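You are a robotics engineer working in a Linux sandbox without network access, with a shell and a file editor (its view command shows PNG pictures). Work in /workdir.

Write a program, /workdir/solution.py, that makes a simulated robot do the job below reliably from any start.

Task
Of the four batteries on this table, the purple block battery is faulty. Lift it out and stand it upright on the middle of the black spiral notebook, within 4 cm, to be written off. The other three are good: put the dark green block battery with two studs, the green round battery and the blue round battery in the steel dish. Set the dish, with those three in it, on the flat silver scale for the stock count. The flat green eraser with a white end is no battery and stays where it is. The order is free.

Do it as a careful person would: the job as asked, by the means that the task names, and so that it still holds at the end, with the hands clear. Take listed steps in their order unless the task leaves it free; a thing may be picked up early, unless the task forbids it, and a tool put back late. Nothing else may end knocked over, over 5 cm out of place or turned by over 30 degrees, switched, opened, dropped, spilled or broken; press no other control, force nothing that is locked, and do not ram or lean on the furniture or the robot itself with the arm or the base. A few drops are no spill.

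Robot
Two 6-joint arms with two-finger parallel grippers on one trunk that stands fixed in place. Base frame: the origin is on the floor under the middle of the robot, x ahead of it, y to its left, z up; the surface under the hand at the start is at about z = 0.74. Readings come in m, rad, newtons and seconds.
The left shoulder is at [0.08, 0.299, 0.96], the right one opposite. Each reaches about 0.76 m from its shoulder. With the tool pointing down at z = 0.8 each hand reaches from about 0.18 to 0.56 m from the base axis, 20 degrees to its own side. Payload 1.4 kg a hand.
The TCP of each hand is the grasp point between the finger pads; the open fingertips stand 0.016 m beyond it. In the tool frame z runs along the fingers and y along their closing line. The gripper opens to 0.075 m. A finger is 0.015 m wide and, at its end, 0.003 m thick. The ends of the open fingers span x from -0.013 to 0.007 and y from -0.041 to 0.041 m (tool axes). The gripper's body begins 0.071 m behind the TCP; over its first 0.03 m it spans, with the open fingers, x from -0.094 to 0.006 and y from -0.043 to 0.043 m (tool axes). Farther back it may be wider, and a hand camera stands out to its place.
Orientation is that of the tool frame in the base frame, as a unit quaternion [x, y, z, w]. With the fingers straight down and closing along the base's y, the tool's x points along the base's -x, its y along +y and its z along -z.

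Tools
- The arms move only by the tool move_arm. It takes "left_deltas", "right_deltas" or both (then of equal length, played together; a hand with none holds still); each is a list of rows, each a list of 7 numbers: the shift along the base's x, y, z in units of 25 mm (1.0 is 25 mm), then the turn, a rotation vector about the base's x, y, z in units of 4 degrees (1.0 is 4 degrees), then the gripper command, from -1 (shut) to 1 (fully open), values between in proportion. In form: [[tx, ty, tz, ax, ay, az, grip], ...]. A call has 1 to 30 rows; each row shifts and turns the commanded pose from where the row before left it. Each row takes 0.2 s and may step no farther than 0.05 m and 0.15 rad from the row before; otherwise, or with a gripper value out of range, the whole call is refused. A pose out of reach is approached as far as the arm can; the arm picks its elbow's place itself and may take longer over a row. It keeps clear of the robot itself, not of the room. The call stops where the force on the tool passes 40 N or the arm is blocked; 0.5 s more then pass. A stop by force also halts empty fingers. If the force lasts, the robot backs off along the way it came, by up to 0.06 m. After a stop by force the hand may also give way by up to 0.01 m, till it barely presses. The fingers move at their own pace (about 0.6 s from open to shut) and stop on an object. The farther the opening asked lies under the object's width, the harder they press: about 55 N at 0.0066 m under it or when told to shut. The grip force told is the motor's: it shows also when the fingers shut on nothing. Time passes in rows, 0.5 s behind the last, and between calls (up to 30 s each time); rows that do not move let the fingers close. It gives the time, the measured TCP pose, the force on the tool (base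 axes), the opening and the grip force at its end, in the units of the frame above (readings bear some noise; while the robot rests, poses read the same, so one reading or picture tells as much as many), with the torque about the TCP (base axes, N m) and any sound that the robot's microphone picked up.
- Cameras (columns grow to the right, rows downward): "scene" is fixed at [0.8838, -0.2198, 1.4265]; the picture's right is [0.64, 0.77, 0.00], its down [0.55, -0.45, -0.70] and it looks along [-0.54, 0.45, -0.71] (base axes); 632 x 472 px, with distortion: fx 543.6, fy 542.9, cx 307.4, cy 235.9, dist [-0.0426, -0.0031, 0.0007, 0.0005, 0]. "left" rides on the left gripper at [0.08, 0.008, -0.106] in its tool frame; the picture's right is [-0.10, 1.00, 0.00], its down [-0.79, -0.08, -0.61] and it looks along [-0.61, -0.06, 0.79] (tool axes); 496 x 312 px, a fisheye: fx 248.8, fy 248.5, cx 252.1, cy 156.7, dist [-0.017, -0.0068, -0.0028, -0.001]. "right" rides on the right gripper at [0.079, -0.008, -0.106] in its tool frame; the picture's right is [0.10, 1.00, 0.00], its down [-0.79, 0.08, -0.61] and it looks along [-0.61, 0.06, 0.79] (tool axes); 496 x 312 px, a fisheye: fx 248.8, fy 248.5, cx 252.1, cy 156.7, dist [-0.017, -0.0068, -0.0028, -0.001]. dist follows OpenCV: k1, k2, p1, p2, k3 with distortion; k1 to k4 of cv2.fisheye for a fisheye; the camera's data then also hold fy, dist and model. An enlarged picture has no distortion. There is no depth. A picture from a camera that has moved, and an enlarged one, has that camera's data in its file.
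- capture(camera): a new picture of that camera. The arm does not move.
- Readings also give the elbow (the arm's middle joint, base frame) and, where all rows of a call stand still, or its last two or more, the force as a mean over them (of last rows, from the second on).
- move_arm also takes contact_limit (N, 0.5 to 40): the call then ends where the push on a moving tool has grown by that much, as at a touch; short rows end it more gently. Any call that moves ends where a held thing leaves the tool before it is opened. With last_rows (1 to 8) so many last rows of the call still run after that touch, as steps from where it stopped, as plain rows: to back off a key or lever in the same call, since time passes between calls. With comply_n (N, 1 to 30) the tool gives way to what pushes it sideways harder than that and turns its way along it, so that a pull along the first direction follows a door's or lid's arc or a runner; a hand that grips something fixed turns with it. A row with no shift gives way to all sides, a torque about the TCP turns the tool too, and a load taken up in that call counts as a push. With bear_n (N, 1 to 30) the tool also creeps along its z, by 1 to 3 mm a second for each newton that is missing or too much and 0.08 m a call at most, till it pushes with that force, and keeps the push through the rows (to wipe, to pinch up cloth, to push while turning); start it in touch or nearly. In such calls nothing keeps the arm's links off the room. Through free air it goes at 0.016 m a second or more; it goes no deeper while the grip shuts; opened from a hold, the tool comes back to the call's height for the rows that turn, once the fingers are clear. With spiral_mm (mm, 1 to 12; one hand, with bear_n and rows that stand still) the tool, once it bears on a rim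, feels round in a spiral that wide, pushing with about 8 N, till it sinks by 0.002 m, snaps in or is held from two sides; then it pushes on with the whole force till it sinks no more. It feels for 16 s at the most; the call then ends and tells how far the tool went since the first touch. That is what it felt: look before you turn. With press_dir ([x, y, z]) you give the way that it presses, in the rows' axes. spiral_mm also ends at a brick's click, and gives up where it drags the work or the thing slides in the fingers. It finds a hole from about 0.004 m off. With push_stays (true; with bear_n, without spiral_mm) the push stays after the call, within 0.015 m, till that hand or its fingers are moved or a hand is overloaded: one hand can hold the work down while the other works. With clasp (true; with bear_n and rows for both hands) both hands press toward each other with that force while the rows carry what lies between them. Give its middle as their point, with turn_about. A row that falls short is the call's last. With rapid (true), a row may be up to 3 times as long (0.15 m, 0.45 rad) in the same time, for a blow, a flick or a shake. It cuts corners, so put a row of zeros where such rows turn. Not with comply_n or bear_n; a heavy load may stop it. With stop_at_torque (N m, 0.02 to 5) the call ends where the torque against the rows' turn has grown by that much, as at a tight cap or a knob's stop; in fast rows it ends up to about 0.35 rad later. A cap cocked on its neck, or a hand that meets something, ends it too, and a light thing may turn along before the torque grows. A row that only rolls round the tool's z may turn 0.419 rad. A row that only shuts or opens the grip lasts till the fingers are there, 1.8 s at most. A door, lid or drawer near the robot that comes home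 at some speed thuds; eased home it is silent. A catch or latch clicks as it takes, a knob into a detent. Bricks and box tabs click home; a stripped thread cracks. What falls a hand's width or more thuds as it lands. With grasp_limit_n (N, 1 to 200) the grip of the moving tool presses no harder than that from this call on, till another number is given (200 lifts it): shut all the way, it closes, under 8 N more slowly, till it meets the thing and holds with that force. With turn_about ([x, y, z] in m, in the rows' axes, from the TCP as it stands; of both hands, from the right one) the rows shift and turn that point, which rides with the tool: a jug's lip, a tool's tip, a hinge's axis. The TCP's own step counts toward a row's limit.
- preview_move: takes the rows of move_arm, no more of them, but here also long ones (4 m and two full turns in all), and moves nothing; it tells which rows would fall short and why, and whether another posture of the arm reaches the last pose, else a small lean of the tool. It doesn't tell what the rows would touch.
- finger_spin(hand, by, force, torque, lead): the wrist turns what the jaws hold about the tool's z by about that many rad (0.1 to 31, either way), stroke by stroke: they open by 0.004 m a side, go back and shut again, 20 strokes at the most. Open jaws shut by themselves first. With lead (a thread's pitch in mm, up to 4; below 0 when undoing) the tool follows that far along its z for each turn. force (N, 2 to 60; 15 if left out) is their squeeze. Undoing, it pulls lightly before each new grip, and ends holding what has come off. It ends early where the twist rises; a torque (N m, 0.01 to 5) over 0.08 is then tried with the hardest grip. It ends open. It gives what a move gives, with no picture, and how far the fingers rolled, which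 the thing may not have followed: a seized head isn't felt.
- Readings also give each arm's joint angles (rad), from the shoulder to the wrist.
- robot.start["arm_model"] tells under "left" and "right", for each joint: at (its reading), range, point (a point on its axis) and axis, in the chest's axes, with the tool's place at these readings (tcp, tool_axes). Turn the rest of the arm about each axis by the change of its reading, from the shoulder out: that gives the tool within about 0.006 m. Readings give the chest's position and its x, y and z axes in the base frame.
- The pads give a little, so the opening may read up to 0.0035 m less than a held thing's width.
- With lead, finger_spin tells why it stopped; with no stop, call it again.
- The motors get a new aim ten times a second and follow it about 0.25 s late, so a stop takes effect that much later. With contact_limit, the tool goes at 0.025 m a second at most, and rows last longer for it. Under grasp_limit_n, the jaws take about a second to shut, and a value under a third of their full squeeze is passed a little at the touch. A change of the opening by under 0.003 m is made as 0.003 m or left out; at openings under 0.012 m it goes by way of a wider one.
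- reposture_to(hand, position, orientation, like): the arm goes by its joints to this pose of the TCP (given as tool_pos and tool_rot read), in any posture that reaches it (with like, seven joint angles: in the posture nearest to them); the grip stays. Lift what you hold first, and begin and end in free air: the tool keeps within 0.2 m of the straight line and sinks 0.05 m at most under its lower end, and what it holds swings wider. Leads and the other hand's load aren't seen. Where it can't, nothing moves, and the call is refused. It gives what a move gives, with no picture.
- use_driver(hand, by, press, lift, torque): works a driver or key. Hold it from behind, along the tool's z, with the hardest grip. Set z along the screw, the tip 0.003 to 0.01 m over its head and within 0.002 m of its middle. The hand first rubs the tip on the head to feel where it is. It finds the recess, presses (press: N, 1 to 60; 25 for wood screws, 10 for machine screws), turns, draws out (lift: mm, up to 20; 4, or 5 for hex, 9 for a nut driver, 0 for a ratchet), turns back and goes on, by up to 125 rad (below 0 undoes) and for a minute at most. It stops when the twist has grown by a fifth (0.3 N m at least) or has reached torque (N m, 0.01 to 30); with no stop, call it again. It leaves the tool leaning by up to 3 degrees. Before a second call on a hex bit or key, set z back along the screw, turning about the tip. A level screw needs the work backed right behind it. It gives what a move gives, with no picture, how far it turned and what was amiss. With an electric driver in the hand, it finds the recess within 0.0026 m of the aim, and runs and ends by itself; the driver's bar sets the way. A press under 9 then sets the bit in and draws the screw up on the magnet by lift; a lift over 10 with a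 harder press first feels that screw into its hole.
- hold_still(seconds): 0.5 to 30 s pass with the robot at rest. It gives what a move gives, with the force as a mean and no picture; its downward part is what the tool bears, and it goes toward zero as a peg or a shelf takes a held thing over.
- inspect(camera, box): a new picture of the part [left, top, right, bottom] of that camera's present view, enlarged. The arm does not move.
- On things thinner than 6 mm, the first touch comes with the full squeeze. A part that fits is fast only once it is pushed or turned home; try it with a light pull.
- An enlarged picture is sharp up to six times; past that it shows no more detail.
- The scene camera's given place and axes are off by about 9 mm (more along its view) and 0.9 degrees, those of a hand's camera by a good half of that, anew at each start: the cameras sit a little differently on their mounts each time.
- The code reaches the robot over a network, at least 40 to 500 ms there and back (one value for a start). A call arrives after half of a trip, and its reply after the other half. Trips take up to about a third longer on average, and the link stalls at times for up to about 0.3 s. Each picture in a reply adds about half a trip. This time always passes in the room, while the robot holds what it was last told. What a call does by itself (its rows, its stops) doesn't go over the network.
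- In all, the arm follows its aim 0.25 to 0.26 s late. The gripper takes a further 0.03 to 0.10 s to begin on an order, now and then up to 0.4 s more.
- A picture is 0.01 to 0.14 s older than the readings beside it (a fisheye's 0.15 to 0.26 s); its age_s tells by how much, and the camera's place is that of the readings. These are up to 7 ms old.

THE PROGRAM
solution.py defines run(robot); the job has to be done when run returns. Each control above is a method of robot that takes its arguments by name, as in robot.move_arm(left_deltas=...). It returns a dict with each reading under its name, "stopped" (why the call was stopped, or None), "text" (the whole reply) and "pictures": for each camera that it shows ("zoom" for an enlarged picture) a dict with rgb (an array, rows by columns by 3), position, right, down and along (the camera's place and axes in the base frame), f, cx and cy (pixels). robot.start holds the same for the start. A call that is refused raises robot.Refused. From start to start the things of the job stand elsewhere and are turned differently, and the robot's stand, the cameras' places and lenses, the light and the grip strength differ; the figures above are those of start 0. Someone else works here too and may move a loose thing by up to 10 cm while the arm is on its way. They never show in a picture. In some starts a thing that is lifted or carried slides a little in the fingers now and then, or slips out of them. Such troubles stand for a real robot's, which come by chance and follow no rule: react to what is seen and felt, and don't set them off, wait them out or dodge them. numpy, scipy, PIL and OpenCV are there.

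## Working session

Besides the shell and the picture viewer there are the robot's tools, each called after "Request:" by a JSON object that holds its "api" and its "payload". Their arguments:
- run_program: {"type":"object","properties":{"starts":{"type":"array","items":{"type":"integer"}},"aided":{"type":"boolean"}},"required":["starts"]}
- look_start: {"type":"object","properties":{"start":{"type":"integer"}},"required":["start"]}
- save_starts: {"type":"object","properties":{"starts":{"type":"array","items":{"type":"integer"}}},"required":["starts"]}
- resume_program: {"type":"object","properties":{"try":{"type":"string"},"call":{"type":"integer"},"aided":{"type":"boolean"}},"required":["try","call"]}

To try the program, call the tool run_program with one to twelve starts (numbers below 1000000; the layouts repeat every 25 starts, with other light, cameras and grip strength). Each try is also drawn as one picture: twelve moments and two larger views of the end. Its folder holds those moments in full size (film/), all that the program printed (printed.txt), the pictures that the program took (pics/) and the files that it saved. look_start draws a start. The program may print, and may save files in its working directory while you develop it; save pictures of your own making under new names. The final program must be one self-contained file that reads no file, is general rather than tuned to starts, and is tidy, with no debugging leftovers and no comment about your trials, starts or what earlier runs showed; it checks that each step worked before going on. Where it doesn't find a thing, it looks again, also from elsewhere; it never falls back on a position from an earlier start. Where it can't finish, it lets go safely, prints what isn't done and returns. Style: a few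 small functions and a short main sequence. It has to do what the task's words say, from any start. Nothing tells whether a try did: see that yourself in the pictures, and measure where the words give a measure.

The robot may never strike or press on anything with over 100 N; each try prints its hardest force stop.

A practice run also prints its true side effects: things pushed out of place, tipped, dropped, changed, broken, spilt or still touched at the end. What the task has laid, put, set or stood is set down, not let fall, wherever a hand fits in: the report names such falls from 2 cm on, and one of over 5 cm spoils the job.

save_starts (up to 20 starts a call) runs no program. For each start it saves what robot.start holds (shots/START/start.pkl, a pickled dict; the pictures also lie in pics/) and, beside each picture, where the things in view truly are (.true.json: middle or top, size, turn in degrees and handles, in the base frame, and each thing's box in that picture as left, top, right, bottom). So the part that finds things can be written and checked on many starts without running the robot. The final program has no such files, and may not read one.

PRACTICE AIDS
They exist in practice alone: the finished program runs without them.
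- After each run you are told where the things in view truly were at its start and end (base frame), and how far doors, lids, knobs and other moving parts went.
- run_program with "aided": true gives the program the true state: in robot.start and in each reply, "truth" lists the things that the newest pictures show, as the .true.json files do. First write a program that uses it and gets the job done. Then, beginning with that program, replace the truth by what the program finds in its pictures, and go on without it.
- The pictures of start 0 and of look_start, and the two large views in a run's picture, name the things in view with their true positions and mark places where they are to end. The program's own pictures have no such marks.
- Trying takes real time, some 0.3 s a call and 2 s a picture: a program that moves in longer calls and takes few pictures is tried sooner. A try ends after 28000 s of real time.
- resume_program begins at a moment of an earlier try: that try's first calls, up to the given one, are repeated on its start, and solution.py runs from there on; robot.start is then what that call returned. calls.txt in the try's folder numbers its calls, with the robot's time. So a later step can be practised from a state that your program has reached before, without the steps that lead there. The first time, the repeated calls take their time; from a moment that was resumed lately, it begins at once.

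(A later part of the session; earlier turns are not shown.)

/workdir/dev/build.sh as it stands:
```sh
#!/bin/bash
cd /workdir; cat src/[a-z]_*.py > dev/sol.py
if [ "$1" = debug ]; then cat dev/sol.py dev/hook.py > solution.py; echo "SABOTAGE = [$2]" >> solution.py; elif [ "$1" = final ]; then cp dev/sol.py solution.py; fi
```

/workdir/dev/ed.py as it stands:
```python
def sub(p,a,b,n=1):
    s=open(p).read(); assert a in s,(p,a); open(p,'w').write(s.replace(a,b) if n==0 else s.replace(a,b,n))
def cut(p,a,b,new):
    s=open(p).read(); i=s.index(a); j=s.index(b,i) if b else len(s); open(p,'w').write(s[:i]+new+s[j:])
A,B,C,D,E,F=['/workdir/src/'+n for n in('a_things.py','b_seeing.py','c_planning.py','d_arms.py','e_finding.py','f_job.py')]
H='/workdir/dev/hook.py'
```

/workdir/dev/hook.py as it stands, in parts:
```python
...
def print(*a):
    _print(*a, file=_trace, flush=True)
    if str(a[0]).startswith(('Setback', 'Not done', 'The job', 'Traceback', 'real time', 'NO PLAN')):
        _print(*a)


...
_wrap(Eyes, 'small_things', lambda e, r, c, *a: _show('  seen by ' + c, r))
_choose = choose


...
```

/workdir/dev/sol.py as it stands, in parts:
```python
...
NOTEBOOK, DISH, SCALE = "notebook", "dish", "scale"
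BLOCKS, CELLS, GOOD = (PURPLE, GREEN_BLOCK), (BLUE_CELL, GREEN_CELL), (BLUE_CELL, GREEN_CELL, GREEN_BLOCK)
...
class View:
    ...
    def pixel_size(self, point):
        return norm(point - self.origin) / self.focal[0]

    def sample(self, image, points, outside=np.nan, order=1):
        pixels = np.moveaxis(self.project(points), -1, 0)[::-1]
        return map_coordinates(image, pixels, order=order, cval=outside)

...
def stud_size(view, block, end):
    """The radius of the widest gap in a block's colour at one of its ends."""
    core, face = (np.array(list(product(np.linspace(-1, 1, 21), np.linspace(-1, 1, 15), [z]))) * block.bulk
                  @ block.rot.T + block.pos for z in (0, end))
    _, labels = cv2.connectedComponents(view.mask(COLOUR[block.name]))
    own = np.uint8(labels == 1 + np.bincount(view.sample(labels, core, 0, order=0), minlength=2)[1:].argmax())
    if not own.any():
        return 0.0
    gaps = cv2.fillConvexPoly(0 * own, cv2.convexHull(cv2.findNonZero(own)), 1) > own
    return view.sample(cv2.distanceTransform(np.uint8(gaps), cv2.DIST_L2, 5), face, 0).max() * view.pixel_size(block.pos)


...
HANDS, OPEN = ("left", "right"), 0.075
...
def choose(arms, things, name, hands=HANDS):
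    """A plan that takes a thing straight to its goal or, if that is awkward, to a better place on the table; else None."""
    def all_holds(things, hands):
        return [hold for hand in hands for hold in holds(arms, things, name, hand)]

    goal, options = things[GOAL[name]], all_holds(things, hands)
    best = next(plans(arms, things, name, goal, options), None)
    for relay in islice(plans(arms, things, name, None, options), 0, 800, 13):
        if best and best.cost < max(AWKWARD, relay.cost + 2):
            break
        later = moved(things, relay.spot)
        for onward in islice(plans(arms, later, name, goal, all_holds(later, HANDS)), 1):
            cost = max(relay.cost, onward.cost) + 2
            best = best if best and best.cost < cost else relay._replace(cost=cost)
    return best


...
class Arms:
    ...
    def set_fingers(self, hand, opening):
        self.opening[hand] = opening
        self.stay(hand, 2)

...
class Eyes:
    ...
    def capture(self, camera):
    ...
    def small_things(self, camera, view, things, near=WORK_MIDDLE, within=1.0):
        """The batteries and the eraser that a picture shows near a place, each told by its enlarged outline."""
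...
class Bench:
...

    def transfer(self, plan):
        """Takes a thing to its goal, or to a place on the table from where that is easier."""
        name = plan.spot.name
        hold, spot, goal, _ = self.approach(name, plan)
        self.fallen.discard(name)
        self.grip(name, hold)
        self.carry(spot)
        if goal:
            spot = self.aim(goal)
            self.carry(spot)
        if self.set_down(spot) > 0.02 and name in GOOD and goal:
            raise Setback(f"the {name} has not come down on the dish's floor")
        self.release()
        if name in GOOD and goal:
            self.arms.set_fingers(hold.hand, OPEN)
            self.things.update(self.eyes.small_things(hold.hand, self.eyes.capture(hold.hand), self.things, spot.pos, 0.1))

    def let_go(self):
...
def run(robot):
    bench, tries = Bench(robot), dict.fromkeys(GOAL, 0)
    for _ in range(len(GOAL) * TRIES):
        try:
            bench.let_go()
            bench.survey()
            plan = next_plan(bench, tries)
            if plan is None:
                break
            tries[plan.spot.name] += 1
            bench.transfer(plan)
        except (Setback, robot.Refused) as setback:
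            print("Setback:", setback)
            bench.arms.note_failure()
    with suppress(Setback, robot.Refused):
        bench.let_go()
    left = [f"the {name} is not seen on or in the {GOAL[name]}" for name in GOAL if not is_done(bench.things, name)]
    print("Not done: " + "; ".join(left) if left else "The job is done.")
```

Request:
{"api": "run_program", "payload": {"starts": [201,204,206,209,211,212,214,215,216,217,219,222], "aided": false}}

```text
start 201: the program ran to its end; ended at 383 s after 218 calls; force stops 0; side effects: none; picture: runs/014_start201/film.png
truly, at the start (base frame, m): purple nine volt battery middle [0.388, 0.021, 0.764], turned 147.0 degrees; notebook middle [0.473, 0.317, 0.746], turned -80.0 degrees; green nine volt battery middle [0.367, -0.172, 0.764], turned 111.0 degrees; steel parts dish middle [0.585, -0.007, 0.761], turned 108.0 degrees; aa battery middle [0.446, 0.087, 0.747], turned -53.0 degrees; aa battery middle [0.407, -0.131, 0.747], turned 82.0 degrees; bench scale pan top [0.605, -0.21, 0.758], turned -90.0 degrees; eraser middle [0.407, -0.23, 0.746], turned -90.0 degrees; bench scale tare button middle [0.501, -0.265, 0.759], slid to -0.0 (shut 0.0, open 0.002); bench scale middle [0.587, -0.21, 0.749], turned -90.0 degrees
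truly, at the end (base frame, m): purple nine volt battery middle [0.479, 0.317, 0.777], turned 178.0 degrees; notebook middle [0.473, 0.317, 0.746], turned -80.0 degrees; green nine volt battery middle [0.617, -0.215, 0.796], turned -164.0 degrees; steel parts dish middle [0.606, -0.218, 0.779], turned 88.0 degrees; aa battery middle [0.596, -0.219, 0.779], turned -74.0 degrees; aa battery middle [0.63, -0.195, 0.779], turned 131.0 degrees; bench scale pan top [0.605, -0.21, 0.758], turned -90.0 degrees
truly, parts that move: bench scale tare button slides from 0 (shut) to 2 (open) mm: -0 at the start, -0 to -0 on the way, -0 at the end; far swivel chair seat turns from 0 (shut) to 360 (open) degrees: 0 at the start, 0 to 0 on the way, 0 at the end
The job is done.
real time 347 s, cpu 29 s

start 204: the program ran to its end; ended at 357 s after 229 calls; force stops 0; side effects: none; picture: runs/014_start204/film.png
truly, at the start (base frame, m): purple nine volt battery middle [0.376, -0.001, 0.764], turned 118.0 degrees; notebook middle [0.514, 0.121, 0.746], turned -170.0 degrees; green nine volt battery middle [0.31, -0.32, 0.764], turned 48.0 degrees; steel parts dish middle [0.595, -0.121, 0.761], turned 105.0 degrees; aa battery middle [0.407, -0.051, 0.747], turned -165.0 degrees; aa battery middle [0.3, -0.267, 0.747], turned 175.0 degrees; bench scale pan top [0.548, -0.334, 0.758], turned -90.0 degrees; eraser middle [0.35, -0.354, 0.746], turned -90.0 degrees; bench scale tare button middle [0.444, -0.389, 0.759], slid to -0.0 (shut 0.0, open 0.002); bench scale middle [0.53, -0.334, 0.749], turned -90.0 degrees
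truly, at the end (base frame, m): purple nine volt battery middle [0.514, 0.122, 0.777], turned 166.0 degrees; notebook middle [0.514, 0.121, 0.746], turned -170.0 degrees; green nine volt battery middle [0.534, -0.375, 0.796], turned 7.0 degrees; steel parts dish middle [0.545, -0.349, 0.779], turned 101.0 degrees; aa battery middle [0.551, -0.344, 0.779], turned -145.0 degrees; aa battery middle [0.584, -0.343, 0.779], turned 98.0 degrees; bench scale pan top [0.548, -0.334, 0.758], turned -90.0 degrees; eraser middle [0.35, -0.354, 0.746], turned -90.0 degrees
truly, parts that move: bench scale tare button slides from 0 (shut) to 2 (open) mm: -0 at the start, -0 to -0 on the way, -0 at the end; far swivel chair seat turns from 0 (shut) to 360 (open) degrees: 0 at the start, 0 to 0 on the way, 0 at the end
Setback: the purple block battery is 4 cm from where it was expected
The job is done.
real time 372 s, cpu 48 s

start 206: the program ran to its end; ended at 432 s after 269 calls; force stops 0; side effects: none; picture: runs/014_start206/film.png
truly, at the start (base frame, m): purple nine volt battery middle [0.428, 0.082, 0.764], turned 165.0 degrees; notebook middle [0.446, 0.323, 0.746], turned 66.0 degrees; green nine volt battery middle [0.253, 0.038, 0.764], turned -126.0 degrees; steel parts dish middle [0.581, 0.059, 0.761], turned 123.0 degrees; aa battery middle [0.388, 0.154, 0.747], turned 145.0 degrees; aa battery middle [0.248, -0.095, 0.747], turned 159.0 degrees; bench scale pan top [0.498, -0.156, 0.758], turned -90.0 degrees; eraser middle [0.3, -0.176, 0.746], turned -90.0 degrees; bench scale tare button middle [0.394, -0.211, 0.759], slid to -0.0 (shut 0.0, open 0.002); bench scale middle [0.48, -0.156, 0.749], turned -90.0 degrees
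truly, at the end (base frame, m): purple nine volt battery middle [0.452, 0.327, 0.777], turned -179.0 degrees; notebook middle [0.446, 0.323, 0.746], turned 66.0 degrees; green nine volt battery middle [0.53, -0.156, 0.796], turned -30.0 degrees; steel parts dish middle [0.502, -0.155, 0.779], turned 84.0 degrees; aa battery middle [0.507, -0.163, 0.779], turned 111.0 degrees; aa battery middle [0.487, -0.119, 0.779], turned 9.0 degrees; bench scale pan top [0.498, -0.156, 0.758], turned -90.0 degrees
truly, parts that move: bench scale tare button slides from 0 (shut) to 2 (open) mm: -0 at the start, -0 to -0 on the way, -0 at the end; far swivel chair seat turns from 0 (shut) to 360 (open) degrees: 0 at the start, 0 to 0 on the way, 0 at the end
The job is done.
real time 400 s, cpu 49 s

start 209: the program ran to its end; ended at 326 s after 217 calls; force stops 0; side effects: none; picture: runs/014_start209/film.png
truly, at the start (base frame, m): purple nine volt battery middle [0.332, -0.128, 0.764], turned -150.0 degrees; notebook middle [0.461, 0.121, 0.746], turned 104.0 degrees; green nine volt battery middle [0.38, -0.296, 0.764], turned -27.0 degrees; steel parts dish middle [0.538, -0.108, 0.761], turned -23.0 degrees; aa battery middle [0.306, -0.073, 0.747], turned 157.0 degrees; aa battery middle [0.281, -0.246, 0.747], turned -54.0 degrees; bench scale pan top [0.548, -0.361, 0.758], turned -90.0 degrees; eraser middle [0.35, -0.381, 0.746], turned -90.0 degrees; bench scale tare button middle [0.444, -0.416, 0.759], slid to -0.0 (shut 0.0, open 0.002); bench scale middle [0.53, -0.361, 0.749], turned -90.0 degrees
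truly, at the end (base frame, m): purple nine volt battery middle [0.47, 0.122, 0.777], turned -123.0 degrees; notebook middle [0.461, 0.121, 0.746], turned 104.0 degrees; green nine volt battery middle [0.557, -0.381, 0.796], turned 15.0 degrees; steel parts dish middle [0.552, -0.363, 0.779], turned -71.0 degrees; aa battery middle [0.563, -0.355, 0.779], turned 140.0 degrees; aa battery middle [0.531, -0.354, 0.779], turned -87.0 degrees; bench scale pan top [0.548, -0.361, 0.758], turned -90.0 degrees; eraser middle [0.35, -0.381, 0.746], turned -90.0 degrees
truly, parts that move: bench scale tare button slides from 0 (shut) to 2 (open) mm: -0 at the start, -0 to -0 on the way, -0 at the end
The job is done.
real time 322 s, cpu 31 s

start 211: the program ran to its end; ended at 371 s after 236 calls; force stops 0; side effects: none; picture: runs/014_start211/film.png
truly, at the start (base frame, m): purple nine volt battery middle [0.239, -0.132, 0.764], turned 154.0 degrees; notebook middle [0.449, 0.103, 0.746], turned -145.0 degrees; green nine volt battery middle [0.236, -0.322, 0.764], turned -72.0 degrees; steel parts dish middle [0.445, -0.203, 0.761], turned -177.0 degrees; aa battery middle [0.34, -0.084, 0.747], turned -134.0 degrees; aa battery middle [0.288, -0.259, 0.747], turned 164.0 degrees; bench scale pan top [0.498, -0.387, 0.758], turned -90.0 degrees; eraser middle [0.3, -0.407, 0.746], turned -90.0 degrees; bench scale tare button middle [0.394, -0.442, 0.759], slid to -0.0 (shut 0.0, open 0.002); bench scale middle [0.48, -0.387, 0.749], turned -90.0 degrees
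truly, at the end (base frame, m): purple nine volt battery middle [0.458, 0.102, 0.777], turned -17.0 degrees; notebook middle [0.449, 0.103, 0.746], turned -145.0 degrees; green nine volt battery middle [0.494, -0.374, 0.796], turned -115.0 degrees; steel parts dish middle [0.504, -0.39, 0.779], turned -144.0 degrees; aa battery middle [0.531, -0.398, 0.779], turned -88.0 degrees; aa battery middle [0.497, -0.398, 0.779], turned 157.0 degrees; bench scale pan top [0.498, -0.387, 0.758], turned -90.0 degrees; eraser middle [0.3, -0.407, 0.746], turned -90.0 degrees; bench scale tare button middle [0.394, -0.442, 0.759], slid to -0.0 (shut 0.0, open 0.002)
truly, parts that move: bench scale tare button slides from 0 (shut) to 2 (open) mm: -0 at the start, -0 to -0 on the way, -0 at the end
Setback: the purple block battery is 3 cm from where it was expected
The job is done.
real time 358 s, cpu 37 s

start 212: the program ran to its end; ended at 431 s after 241 calls; force stops 0; side effects: none; picture: runs/014_start212/film.png
truly, at the start (base frame, m): purple nine volt battery middle [0.368, 0.071, 0.764], turned 126.0 degrees; notebook middle [0.46, 0.262, 0.746], turned 64.0 degrees; green nine volt battery middle [0.384, -0.099, 0.764], turned -74.0 degrees; steel parts dish middle [0.659, 0.029, 0.761], turned -26.0 degrees; aa battery middle [0.445, 0.058, 0.747], turned -90.0 degrees; aa battery middle [0.326, -0.173, 0.747], turned -164.0 degrees; bench scale pan top [0.598, -0.246, 0.758], turned -90.0 degrees; eraser middle [0.4, -0.266, 0.746], turned -90.0 degrees; bench scale tare button middle [0.494, -0.301, 0.759], slid to -0.0 (shut 0.0, open 0.002); bench scale middle [0.58, -0.246, 0.749], turned -90.0 degrees
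truly, at the end (base frame, m): purple nine volt battery middle [0.465, 0.267, 0.777], turned 90.0 degrees; notebook middle [0.46, 0.262, 0.746], turned 64.0 degrees; green nine volt battery middle [0.601, -0.236, 0.796], turned -29.0 degrees; steel parts dish middle [0.603, -0.245, 0.779], turned -24.0 degrees; aa battery middle [0.614, -0.28, 0.779], turned 178.0 degrees; aa battery middle [0.565, -0.243, 0.779], turned 76.0 degrees; bench scale pan top [0.598, -0.246, 0.758], turned -90.0 degrees
truly, parts that move: bench scale tare button slides from 0 (shut) to 2 (open) mm: -0 at the start, -0 to -0 on the way, -0 at the end; far swivel chair seat turns from 0 (shut) to 360 (open) degrees: 0 at the start, 0 to 0 on the way, 0 at the end
NO PLAN blue round battery
NO PLAN green round battery
NO PLAN blue round battery
NO PLAN green round battery
NO PLAN blue round battery
NO PLAN green round battery
The job is done.
real time 448 s, cpu 104 s

start 214: the program ran to its end; ended at 394 s after 227 calls; force stops 0; side effects: none; picture: runs/014_start214/film.png
truly, at the start (base frame, m): purple nine volt battery middle [0.296, 0.063, 0.764], turned 49.0 degrees; notebook middle [0.576, 0.247, 0.746], turned -31.0 degrees; green nine volt battery middle [0.352, -0.02, 0.764], turned 41.0 degrees; steel parts dish middle [0.546, 0.013, 0.761], turned -2.0 degrees; aa battery middle [0.405, 0.058, 0.747], turned 107.0 degrees; aa battery middle [0.367, -0.092, 0.747], turned -48.0 degrees; bench scale pan top [0.548, -0.177, 0.758], turned -90.0 degrees; eraser middle [0.35, -0.197, 0.746], turned -90.0 degrees; bench scale tare button middle [0.444, -0.232, 0.759], slid to -0.0 (shut 0.0, open 0.002); bench scale middle [0.53, -0.177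, 0.749], turned -90.0 degrees
truly, at the end (base frame, m): purple nine volt battery middle [0.585, 0.245, 0.777], turned 106.0 degrees; notebook middle [0.576, 0.247, 0.746], turned -31.0 degrees; green nine volt battery middle [0.574, -0.17, 0.796], turned 36.0 degrees; steel parts dish middle [0.55, -0.178, 0.779], turned -9.0 degrees; aa battery middle [0.55, -0.189, 0.779], turned 126.0 degrees; aa battery middle [0.544, -0.147, 0.779], turned 12.0 degrees; bench scale pan top [0.548, -0.177, 0.758], turned -90.0 degrees
truly, parts that move: bench scale tare button slides from 0 (shut) to 2 (open) mm: -0 at the start, -0 to -0 on the way, -0 at the end; far swivel chair seat turns from 0 (shut) to 360 (open) degrees: 0 at the start, 0 to 0 on the way, 0 at the end
The job is done.
real time 357 s, cpu 35 s

start 215: the program ran to its end; ended at 348 s after 221 calls; force stops 0; side effects: none; picture: runs/014_start215/film.png
truly, at the start (base frame, m): purple nine volt battery middle [0.283, -0.022, 0.764], turned 60.0 degrees; notebook middle [0.372, 0.21, 0.746], turned 87.0 degrees; green nine volt battery middle [0.254, -0.148, 0.764], turned 147.0 degrees; steel parts dish middle [0.5, -0.02, 0.761], turned 93.0 degrees; aa battery middle [0.283, 0.047, 0.747], turned -115.0 degrees; aa battery middle [0.23, -0.088, 0.747], turned 14.0 degrees; bench scale pan top [0.498, -0.254, 0.758], turned -90.0 degrees; eraser middle [0.3, -0.274, 0.746], turned -90.0 degrees; bench scale tare button middle [0.394, -0.309, 0.759], slid to -0.0 (shut 0.0, open 0.002); bench scale middle [0.48, -0.254, 0.749], turned -90.0 degrees
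truly, at the end (base frame, m): purple nine volt battery middle [0.37, 0.206, 0.777], turned -123.0 degrees; notebook middle [0.372, 0.21, 0.746], turned 87.0 degrees; green nine volt battery middle [0.518, -0.256, 0.796], turned -12.0 degrees; steel parts dish middle [0.504, -0.263, 0.779], turned 71.0 degrees; aa battery middle [0.527, -0.224, 0.779], turned -29.0 degrees; aa battery middle [0.501, -0.273, 0.779], turned 116.0 degrees; bench scale pan top [0.498, -0.254, 0.758], turned -90.0 degrees; eraser middle [0.3, -0.274, 0.746], turned -90.0 degrees; bench scale tare button middle [0.394, -0.309, 0.759], slid to -0.0 (shut 0.0, open 0.002)
truly, parts that move: bench scale tare button slides from 0 (shut) to 2 (open) mm: -0 at the start, -0 to -0 on the way, -0 at the end
The job is done.
real time 344 s, cpu 29 s

start 216: the program ran to its end; ended at 304 s after 212 calls; force stops 0; side effects: none; picture: runs/014_start216/film.png
truly, at the start (base frame, m): purple nine volt battery middle [0.269, -0.078, 0.764], turned -7.0 degrees; notebook middle [0.389, 0.17, 0.746], turned 147.0 degrees; green nine volt battery middle [0.238, -0.17, 0.764], turned 58.0 degrees; steel parts dish middle [0.401, -0.066, 0.761], turned -75.0 degrees; aa battery middle [0.224, 0.037, 0.747], turned -37.0 degrees; aa battery middle [0.258, -0.239, 0.747], turned 107.0 degrees; bench scale pan top [0.415, -0.26, 0.758], turned -90.0 degrees; bench scale tare button middle [0.311, -0.315, 0.759], slid to -0.0 (shut 0.0, open 0.002); bench scale middle [0.397, -0.26, 0.749], turned -90.0 degrees; eraser middle [0.217, -0.28, 0.746], turned -90.0 degrees
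truly, at the end (base frame, m): purple nine volt battery middle [0.382, 0.169, 0.777], turned -13.0 degrees; notebook middle [0.389, 0.17, 0.746], turned 147.0 degrees; green nine volt battery middle [0.426, -0.261, 0.796], turned -30.0 degrees; steel parts dish middle [0.408, -0.262, 0.779], turned -129.0 degrees; aa battery middle [0.429, -0.235, 0.779], turned 155.0 degrees; aa battery middle [0.393, -0.274, 0.779], turned -39.0 degrees; bench scale pan top [0.415, -0.26, 0.758], turned -90.0 degrees; eraser middle [0.217, -0.28, 0.746], turned -90.0 degrees; bench scale tare button middle [0.311, -0.315, 0.759], slid to -0.0 (shut 0.0, open 0.002)
truly, parts that move: bench scale tare button slides from 0 (shut) to 2 (open) mm: -0 at the start, -0 to -0 on the way, -0 at the end
The job is done.
real time 321 s, cpu 30 s

start 217: the program ran to its end; ended at 441 s after 256 calls; force stops 0; side effects: none; picture: runs/014_start217/film.png
truly, at the start (base frame, m): purple nine volt battery middle [0.362, -0.076, 0.764], turned 1.0 degrees; notebook middle [0.428, 0.223, 0.746], turned -43.0 degrees; green nine volt battery middle [0.256, -0.124, 0.764], turned -155.0 degrees; steel parts dish middle [0.578, -0.09, 0.761], turned -156.0 degrees; aa battery middle [0.357, 0.002, 0.747], turned -131.0 degrees; aa battery middle [0.223, -0.227, 0.747], turned -32.0 degrees; bench scale pan top [0.498, -0.289, 0.758], turned -90.0 degrees; eraser middle [0.3, -0.309, 0.746], turned -90.0 degrees; bench scale tare button middle [0.394, -0.344, 0.759], slid to -0.0 (shut 0.0, open 0.002); bench scale middle [0.48, -0.289, 0.749], turned -90.0 degrees
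truly, at the end (base frame, m): purple nine volt battery middle [0.427, 0.22, 0.777], turned -17.0 degrees; notebook middle [0.428, 0.223, 0.746], turned -43.0 degrees; green nine volt battery middle [0.48, -0.319, 0.796], turned 90.0 degrees; steel parts dish middle [0.493, -0.291, 0.779], turned 177.0 degrees; aa battery middle [0.498, -0.298, 0.779], turned -177.0 degrees; aa battery middle [0.514, -0.324, 0.779], turned -158.0 degrees; bench scale pan top [0.498, -0.289, 0.758], turned -90.0 degrees; eraser middle [0.3, -0.309, 0.746], turned -90.0 degrees; bench scale tare button middle [0.394, -0.344, 0.759], slid to -0.0 (shut 0.0, open 0.002)
truly, parts that move: bench scale tare button slides from 0 (shut) to 2 (open) mm: -0 at the start, -0 to -0 on the way, -0 at the end; far swivel chair seat turns from 0 (shut) to 360 (open) degrees: 0 at the start, 0 to 0 on the way, 0 at the end
The job is done.
real time 425 s, cpu 49 s

start 219: the program ran to its end; ended at 420 s after 269 calls; force stops 0; side effects: none; picture: runs/014_start219/film.png
truly, at the start (base frame, m): purple nine volt battery middle [0.269, 0.004, 0.764], turned 131.0 degrees; notebook middle [0.352, 0.318, 0.746], turned 133.0 degrees; green nine volt battery middle [0.287, -0.1, 0.764], turned 135.0 degrees; steel parts dish middle [0.553, -0.01, 0.761], turned -110.0 degrees; aa battery middle [0.255, 0.064, 0.747], turned -59.0 degrees; aa battery middle [0.23, -0.104, 0.747], turned 111.0 degrees; bench scale pan top [0.461, -0.21, 0.758], turned -90.0 degrees; eraser middle [0.263, -0.23, 0.746], turned -90.0 degrees; bench scale tare button middle [0.357, -0.265, 0.759], slid to -0.0 (shut 0.0, open 0.002); bench scale middle [0.443, -0.21, 0.749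], turned -90.0 degrees
truly, at the end (base frame, m): purple nine volt battery middle [0.356, 0.312, 0.777], turned -105.0 degrees; notebook middle [0.352, 0.318, 0.746], turned 133.0 degrees; green nine volt battery middle [0.459, -0.226, 0.796], turned -168.0 degrees; steel parts dish middle [0.456, -0.212, 0.779], turned -158.0 degrees; aa battery middle [0.468, -0.207, 0.779], turned 175.0 degrees; aa battery middle [0.409, -0.229, 0.779], turned 108.0 degrees; bench scale pan top [0.461, -0.21, 0.758], turned -90.0 degrees
truly, parts that move: bench scale tare button slides from 0 (shut) to 2 (open) mm: -0 at the start, -0 to -0 on the way, -0 at the end; far swivel chair seat turns from 0 (shut) to 360 (open) degrees: 0 at the start, 0 to 0 on the way, 0 at the end
The job is done.
real time 386 s, cpu 33 s

start 222: the program ran to its end; ended at 311 s after 207 calls; force stops 0; side effects: none; picture: runs/014_start222/film.png
truly, at the start (base frame, m): purple nine volt battery middle [0.388, -0.181, 0.764], turned -112.0 degrees; notebook middle [0.561, 0.082, 0.746], turned -159.0 degrees; green nine volt battery middle [0.364, -0.238, 0.764], turned 161.0 degrees; steel parts dish middle [0.535, -0.192, 0.761], turned 26.0 degrees; aa battery middle [0.274, -0.147, 0.747], turned -99.0 degrees; aa battery middle [0.379, -0.339, 0.747], turned 36.0 degrees; bench scale pan top [0.548, -0.398, 0.758], turned -90.0 degrees; eraser middle [0.35, -0.418, 0.746], turned -90.0 degrees; bench scale tare button middle [0.444, -0.453, 0.759], slid to -0.0 (shut 0.0, open 0.002); bench scale middle [0.53, -0.398, 0.749], turned -90.0 degrees
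truly, at the end (base frame, m): purple nine volt battery middle [0.575, 0.066, 0.777], turned -121.0 degrees; notebook middle [0.561, 0.082, 0.746], turned -159.0 degrees; green nine volt battery middle [0.57, -0.396, 0.796], turned -126.0 degrees; steel parts dish middle [0.55, -0.398, 0.779], turned 50.0 degrees; aa battery middle [0.546, -0.39, 0.779], turned -132.0 degrees; aa battery middle [0.563, -0.442, 0.779], turned 16.0 degrees; bench scale pan top [0.548, -0.398, 0.758], turned -90.0 degrees; eraser middle [0.35, -0.418, 0.746], turned -90.0 degrees; bench scale tare button middle [0.444, -0.453, 0.759], slid to -0.0 (shut 0.0, open 0.002)
truly, parts that move: bench scale tare button slides from 0 (shut) to 2 (open) mm: -0 at the start, -0 to -0 on the way, -0 at the end; far swivel chair seat turns from 0 (shut) to 360 (open) degrees: 0 at the start, 0 to 0 on the way, 0 at the end
The job is done.
real time 325 s, cpu 33 s
```

View /workdir/runs/014_start222/film.png

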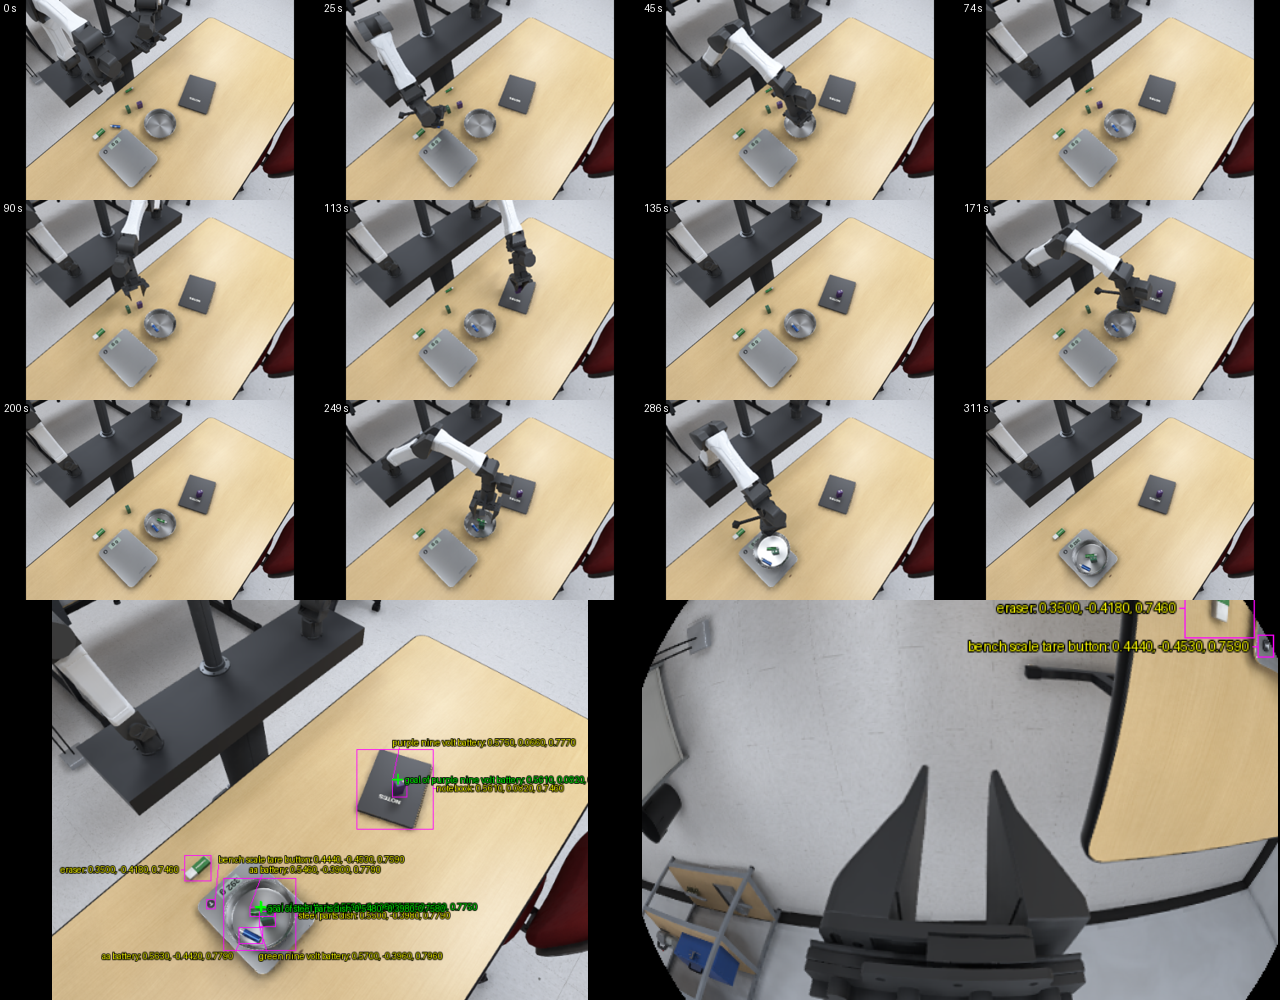

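```bash
cd /workdir; awk '/^AIM notebook/{f=1} f&&n++<14' runs/014_start222/trace.txt | cut -c1-250; grep -m3 -E "^      notebook" runs/014_start222/trace.txt; grep -E "^(PLAN|CLOSE|LINE UP|GRIPPED) purple" runs/014_start222/trace.txt | cut -c1-220;  grep -E "^      purple" runs/014_start222/trace.txt | uniq | head -8
```

```text
AIM notebook [0.5736 0.0549 0.7465] yaw 22 m 0.44 was [0.5703 0.0652 0.7465] -> purple block battery [0.5736 0.0549 0.7755] yaw 60 m 1.00 offset [ 0.0095 -0.0161  0.    ] held at [0.571  0.0644 0.8258]
  #73 l n=4 d=[ 2.6 -9.5 -1.5] g=-1.00 -> t=109.1 [0.5602, 0.0778, 0.8428] F[-3.2, 2.8, -1.1] gap 0.0251  
  #74 l n=1 d=[-0.1 -4.5  0. ] g=-1.00 -> t=109.8 [0.5625, 0.072, 0.8486] F[-5.7, 2.6, 0.3] gap 0.0251  
  #75 l n=6 d=[ -2.4   1.3 -28. ] g=-1.00 12-> t=111.6 [0.5624, 0.0709, 0.8248] F[0.3, -0.2, 1.2] gap 0.0251  
  #76 l n=5 d=[ -2.3   2.4 -24.7] g=-1.00 12-> t=113.2 [0.5589, 0.0736, 0.7997] F[-4.2, 1.4, 1.6] gap 0.0251  
  #77 l n=12 d=[0. 0. 0.] g=-1.00 B-> t=116.2 [0.5664, 0.0688, 0.7833] F[-4.6, 1.8, 5.0] gap 0.0251  
  #78 l n=12 d=[0. 0. 0.] g=-1.00 B-> t=119.1 [0.5715, 0.067, 0.7829] F[-4.7, 2.1, 5.3] gap 0.0251  
  #79 l n=12 d=[0. 0. 0.] g=-1.00 B-> t=122.1 [0.5718, 0.0668, 0.7832] F[-2.0, 1.4, 4.8] gap 0.0251  
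SET DOWN miss -0.0049 xy [ 0.0117 -0.0065 -0.0049]
  #80 l n=2 d=[0. 0. 0.] g=1.00 -> t=123.5 [0.5625, 0.0713, 0.768] F[-2.7, 1.6, 1.9] gap 0.0749  
  #81 l n=2 d=[ 0.  0. 25.] g=1.00 -> t=124.4 [0.5544, 0.0753, 0.773] F[0.8, 1.0, -3.4] gap 0.0749  
  #82 l n=3 d=[ 8.1 -4.  30. ] g=1.00 -> t=125.6 [0.564, 0.0711, 0.8048] F[-0.3, -0.8, -2.5] gap 0.0749  
  #83 l n=4 d=[-1.5  0.2 45.2] g=1.00 -> t=127.0 [0.5626, 0.0725, 0.8492] F[-6.3, 1.9, -2.3] gap 0.0749  
  #84 l n=16 d=[-170.6  461.    48.4] g=1.00 -> t=130.9 [0.3963, 0.5302, 0.9056] F[2.3, 0.5, 0.3] gap 0.0749  
      notebook [0.5695 0.0655 0.7465] yaw 22 m 0.43
      notebook [0.5703 0.0652 0.7465] yaw 22 m 0.42
      notebook [0.5702 0.0657 0.7465] yaw 23 m 0.43
PLAN purple block battery left pos [ 0.3988 -0.1951  0.7751] z [ 0.52 -0.24 -0.82] y [0.43 0.91 0.  ] gap 0.058 -> [0.5656 0.0678 0.7881] z [ 0.5  -0.29 -0.82] y [0.5  0.87 0.  ] notebook cost 5.7 0.2s
PLAN purple block battery left pos [ 0.3987 -0.195   0.7751] z [ 0.52 -0.24 -0.82] y [0.42 0.91 0.  ] gap 0.058 -> [0.5663 0.0675 0.7881] z [ 0.5  -0.29 -0.82] y [0.5  0.87 0.  ] notebook cost 3.7 0.2s
LINE UP purple block battery [ 0.4029 -0.1969  0.7625] yaw 68 m 1.03 offset [ 0.0111 -0.0148  0.    ] mount [-0.0042  0.0018  0.0037]
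PLAN purple block battery left pos [ 0.3986 -0.1952  0.7751] z [ 0.53 -0.21 -0.82] y [0.37 0.93 0.  ] gap 0.058 -> [0.5663 0.0675 0.7881] z [ 0.5  -0.29 -0.82] y [0.5  0.87 0.  ] notebook cost 3.8 0.1s
CLOSE purple block battery [ 0.4029 -0.1969  0.7625] yaw 70 m 0.95 offset [ 0.0095 -0.0161  0.    ]
GRIPPED purple block battery err [-0.0024  0.0017  0.0009]
      purple block battery [ 0.4029 -0.197   0.7625] yaw 65 m 0.92
      purple block battery [ 0.4029 -0.1969  0.7625] yaw 65 m 0.92
      purple block battery [ 0.4036 -0.1977  0.7625] yaw 68 m 1.03
      purple block battery [0.5848 0.0518 0.7755] yaw 61 m 1.08
      purple block battery [0.585  0.0513 0.7755] yaw 61 m 1.08
      purple block battery [0.5849 0.0516 0.7755] yaw 61 m 1.08
      purple block battery [0.585  0.0514 0.7755] yaw 61 m 1.08
```

```bash
cd /workdir; python - <<'EOF'
import sys; sys.path.insert(0,'dev')
from ed import *
sub(B,'''    gaps = cv2.fillConvexPoly(0 * own, cv2.convexHull(cv2.findNonZero(own)), 1) > own
    return view.sample(cv2.distanceTransform(np.uint8(gaps), cv2.DIST_L2, 5), face, 0).max() * view.pixel_size(block.pos)
''','''    gaps = np.uint8(cv2.fillConvexPoly(0 * own, cv2.convexHull(cv2.findNonZero(own)), 1) > own)
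    return view.sample(cv2.distanceTransform(gaps, cv2.DIST_L2, 5), face, 0).max() * view.pixel_size(block.pos)
''')
sub(C,'"""A plan that takes a thing straight to its goal or, if that is awkward, to a better place on the table; else None."""',
 '"""A plan that takes a thing to its goal or, if that is awkward, to a better place on the table; else None."""')
sub(F,'''        if name in GOOD and goal:
            self.arms.set_fingers(hold.hand, OPEN)
            self.things.update(self.eyes.small_things(hold.hand, self.eyes.capture(hold.hand), self.things, spot.pos, 0.1))
''','''        if name in GOOD and goal:
            self.look_into_dish(hold.hand)
''')
sub(F,'''    def transfer(self, plan):''','''    def look_into_dish(self, hand):
        """Notes from above how the batteries lie in the dish, whose wall may hide them from the scene camera."""
        self.arms.set_fingers(hand, OPEN)
        view = self.eyes.capture(hand)
        self.things.update(self.eyes.small_things(hand, view, self.things, self.things[DISH].pos, 0.1))

    def transfer(self, plan):''')
sub(F,'''        except (Setback, robot.Refused) as setback:
''','''        except Exception as setback:  # whatever went wrong, the hand is freed and the table surveyed anew
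''')
sub(H,"_choose = choose\n",'''

def _loud(name):
    f = getattr(Bench, name)
    def g(self, *a):
        try:
            return f(self, *a)
        except Setback:
            raise
        except Exception:
            print(traceback.format_exc()); raise
    setattr(Bench, name, g)


for _n in ('survey', 'transfer', 'let_go'):
    _loud(_n)
_choose = choose
''')
sub(H,"'real time', 'NO PLAN'","'real time'")
EOF
bash dev/build.sh debug ""; python -c "import solution"; awk 'length>120' dev/sol.py; grep -n -B3 -A1 '^# ---' dev/sol.py | head -60
```

```text
15-from scipy.ndimage import map_coordinates
16-from scipy.spatial.transform import Rotation
17-
18:# ---------------------------------------------------------------- the things
19-
--
114-    return np.append(pos[:2], z)
115-
116-
117:# ---------------------------------------------------------------- seeing
118-
--
355-        right_way = not front > back
356-    return scale if right_way else replace(scale, rot=scale.rot * [-1, -1, 1])
357-
358:# ---------------------------------------------------------------- planning
359-
--
575-    return result
576-
577-
578:# ---------------------------------------------------------------- moving
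579-
--
686-                self.travel(hand, pos, rot, things)
687-
688-
689:# ---------------------------------------------------------------- finding
690-
--
787-                found[name] = facing(view, best, known.get(name)) if name == SCALE else best
788-
789-
790:# ---------------------------------------------------------------- the job
791-
```

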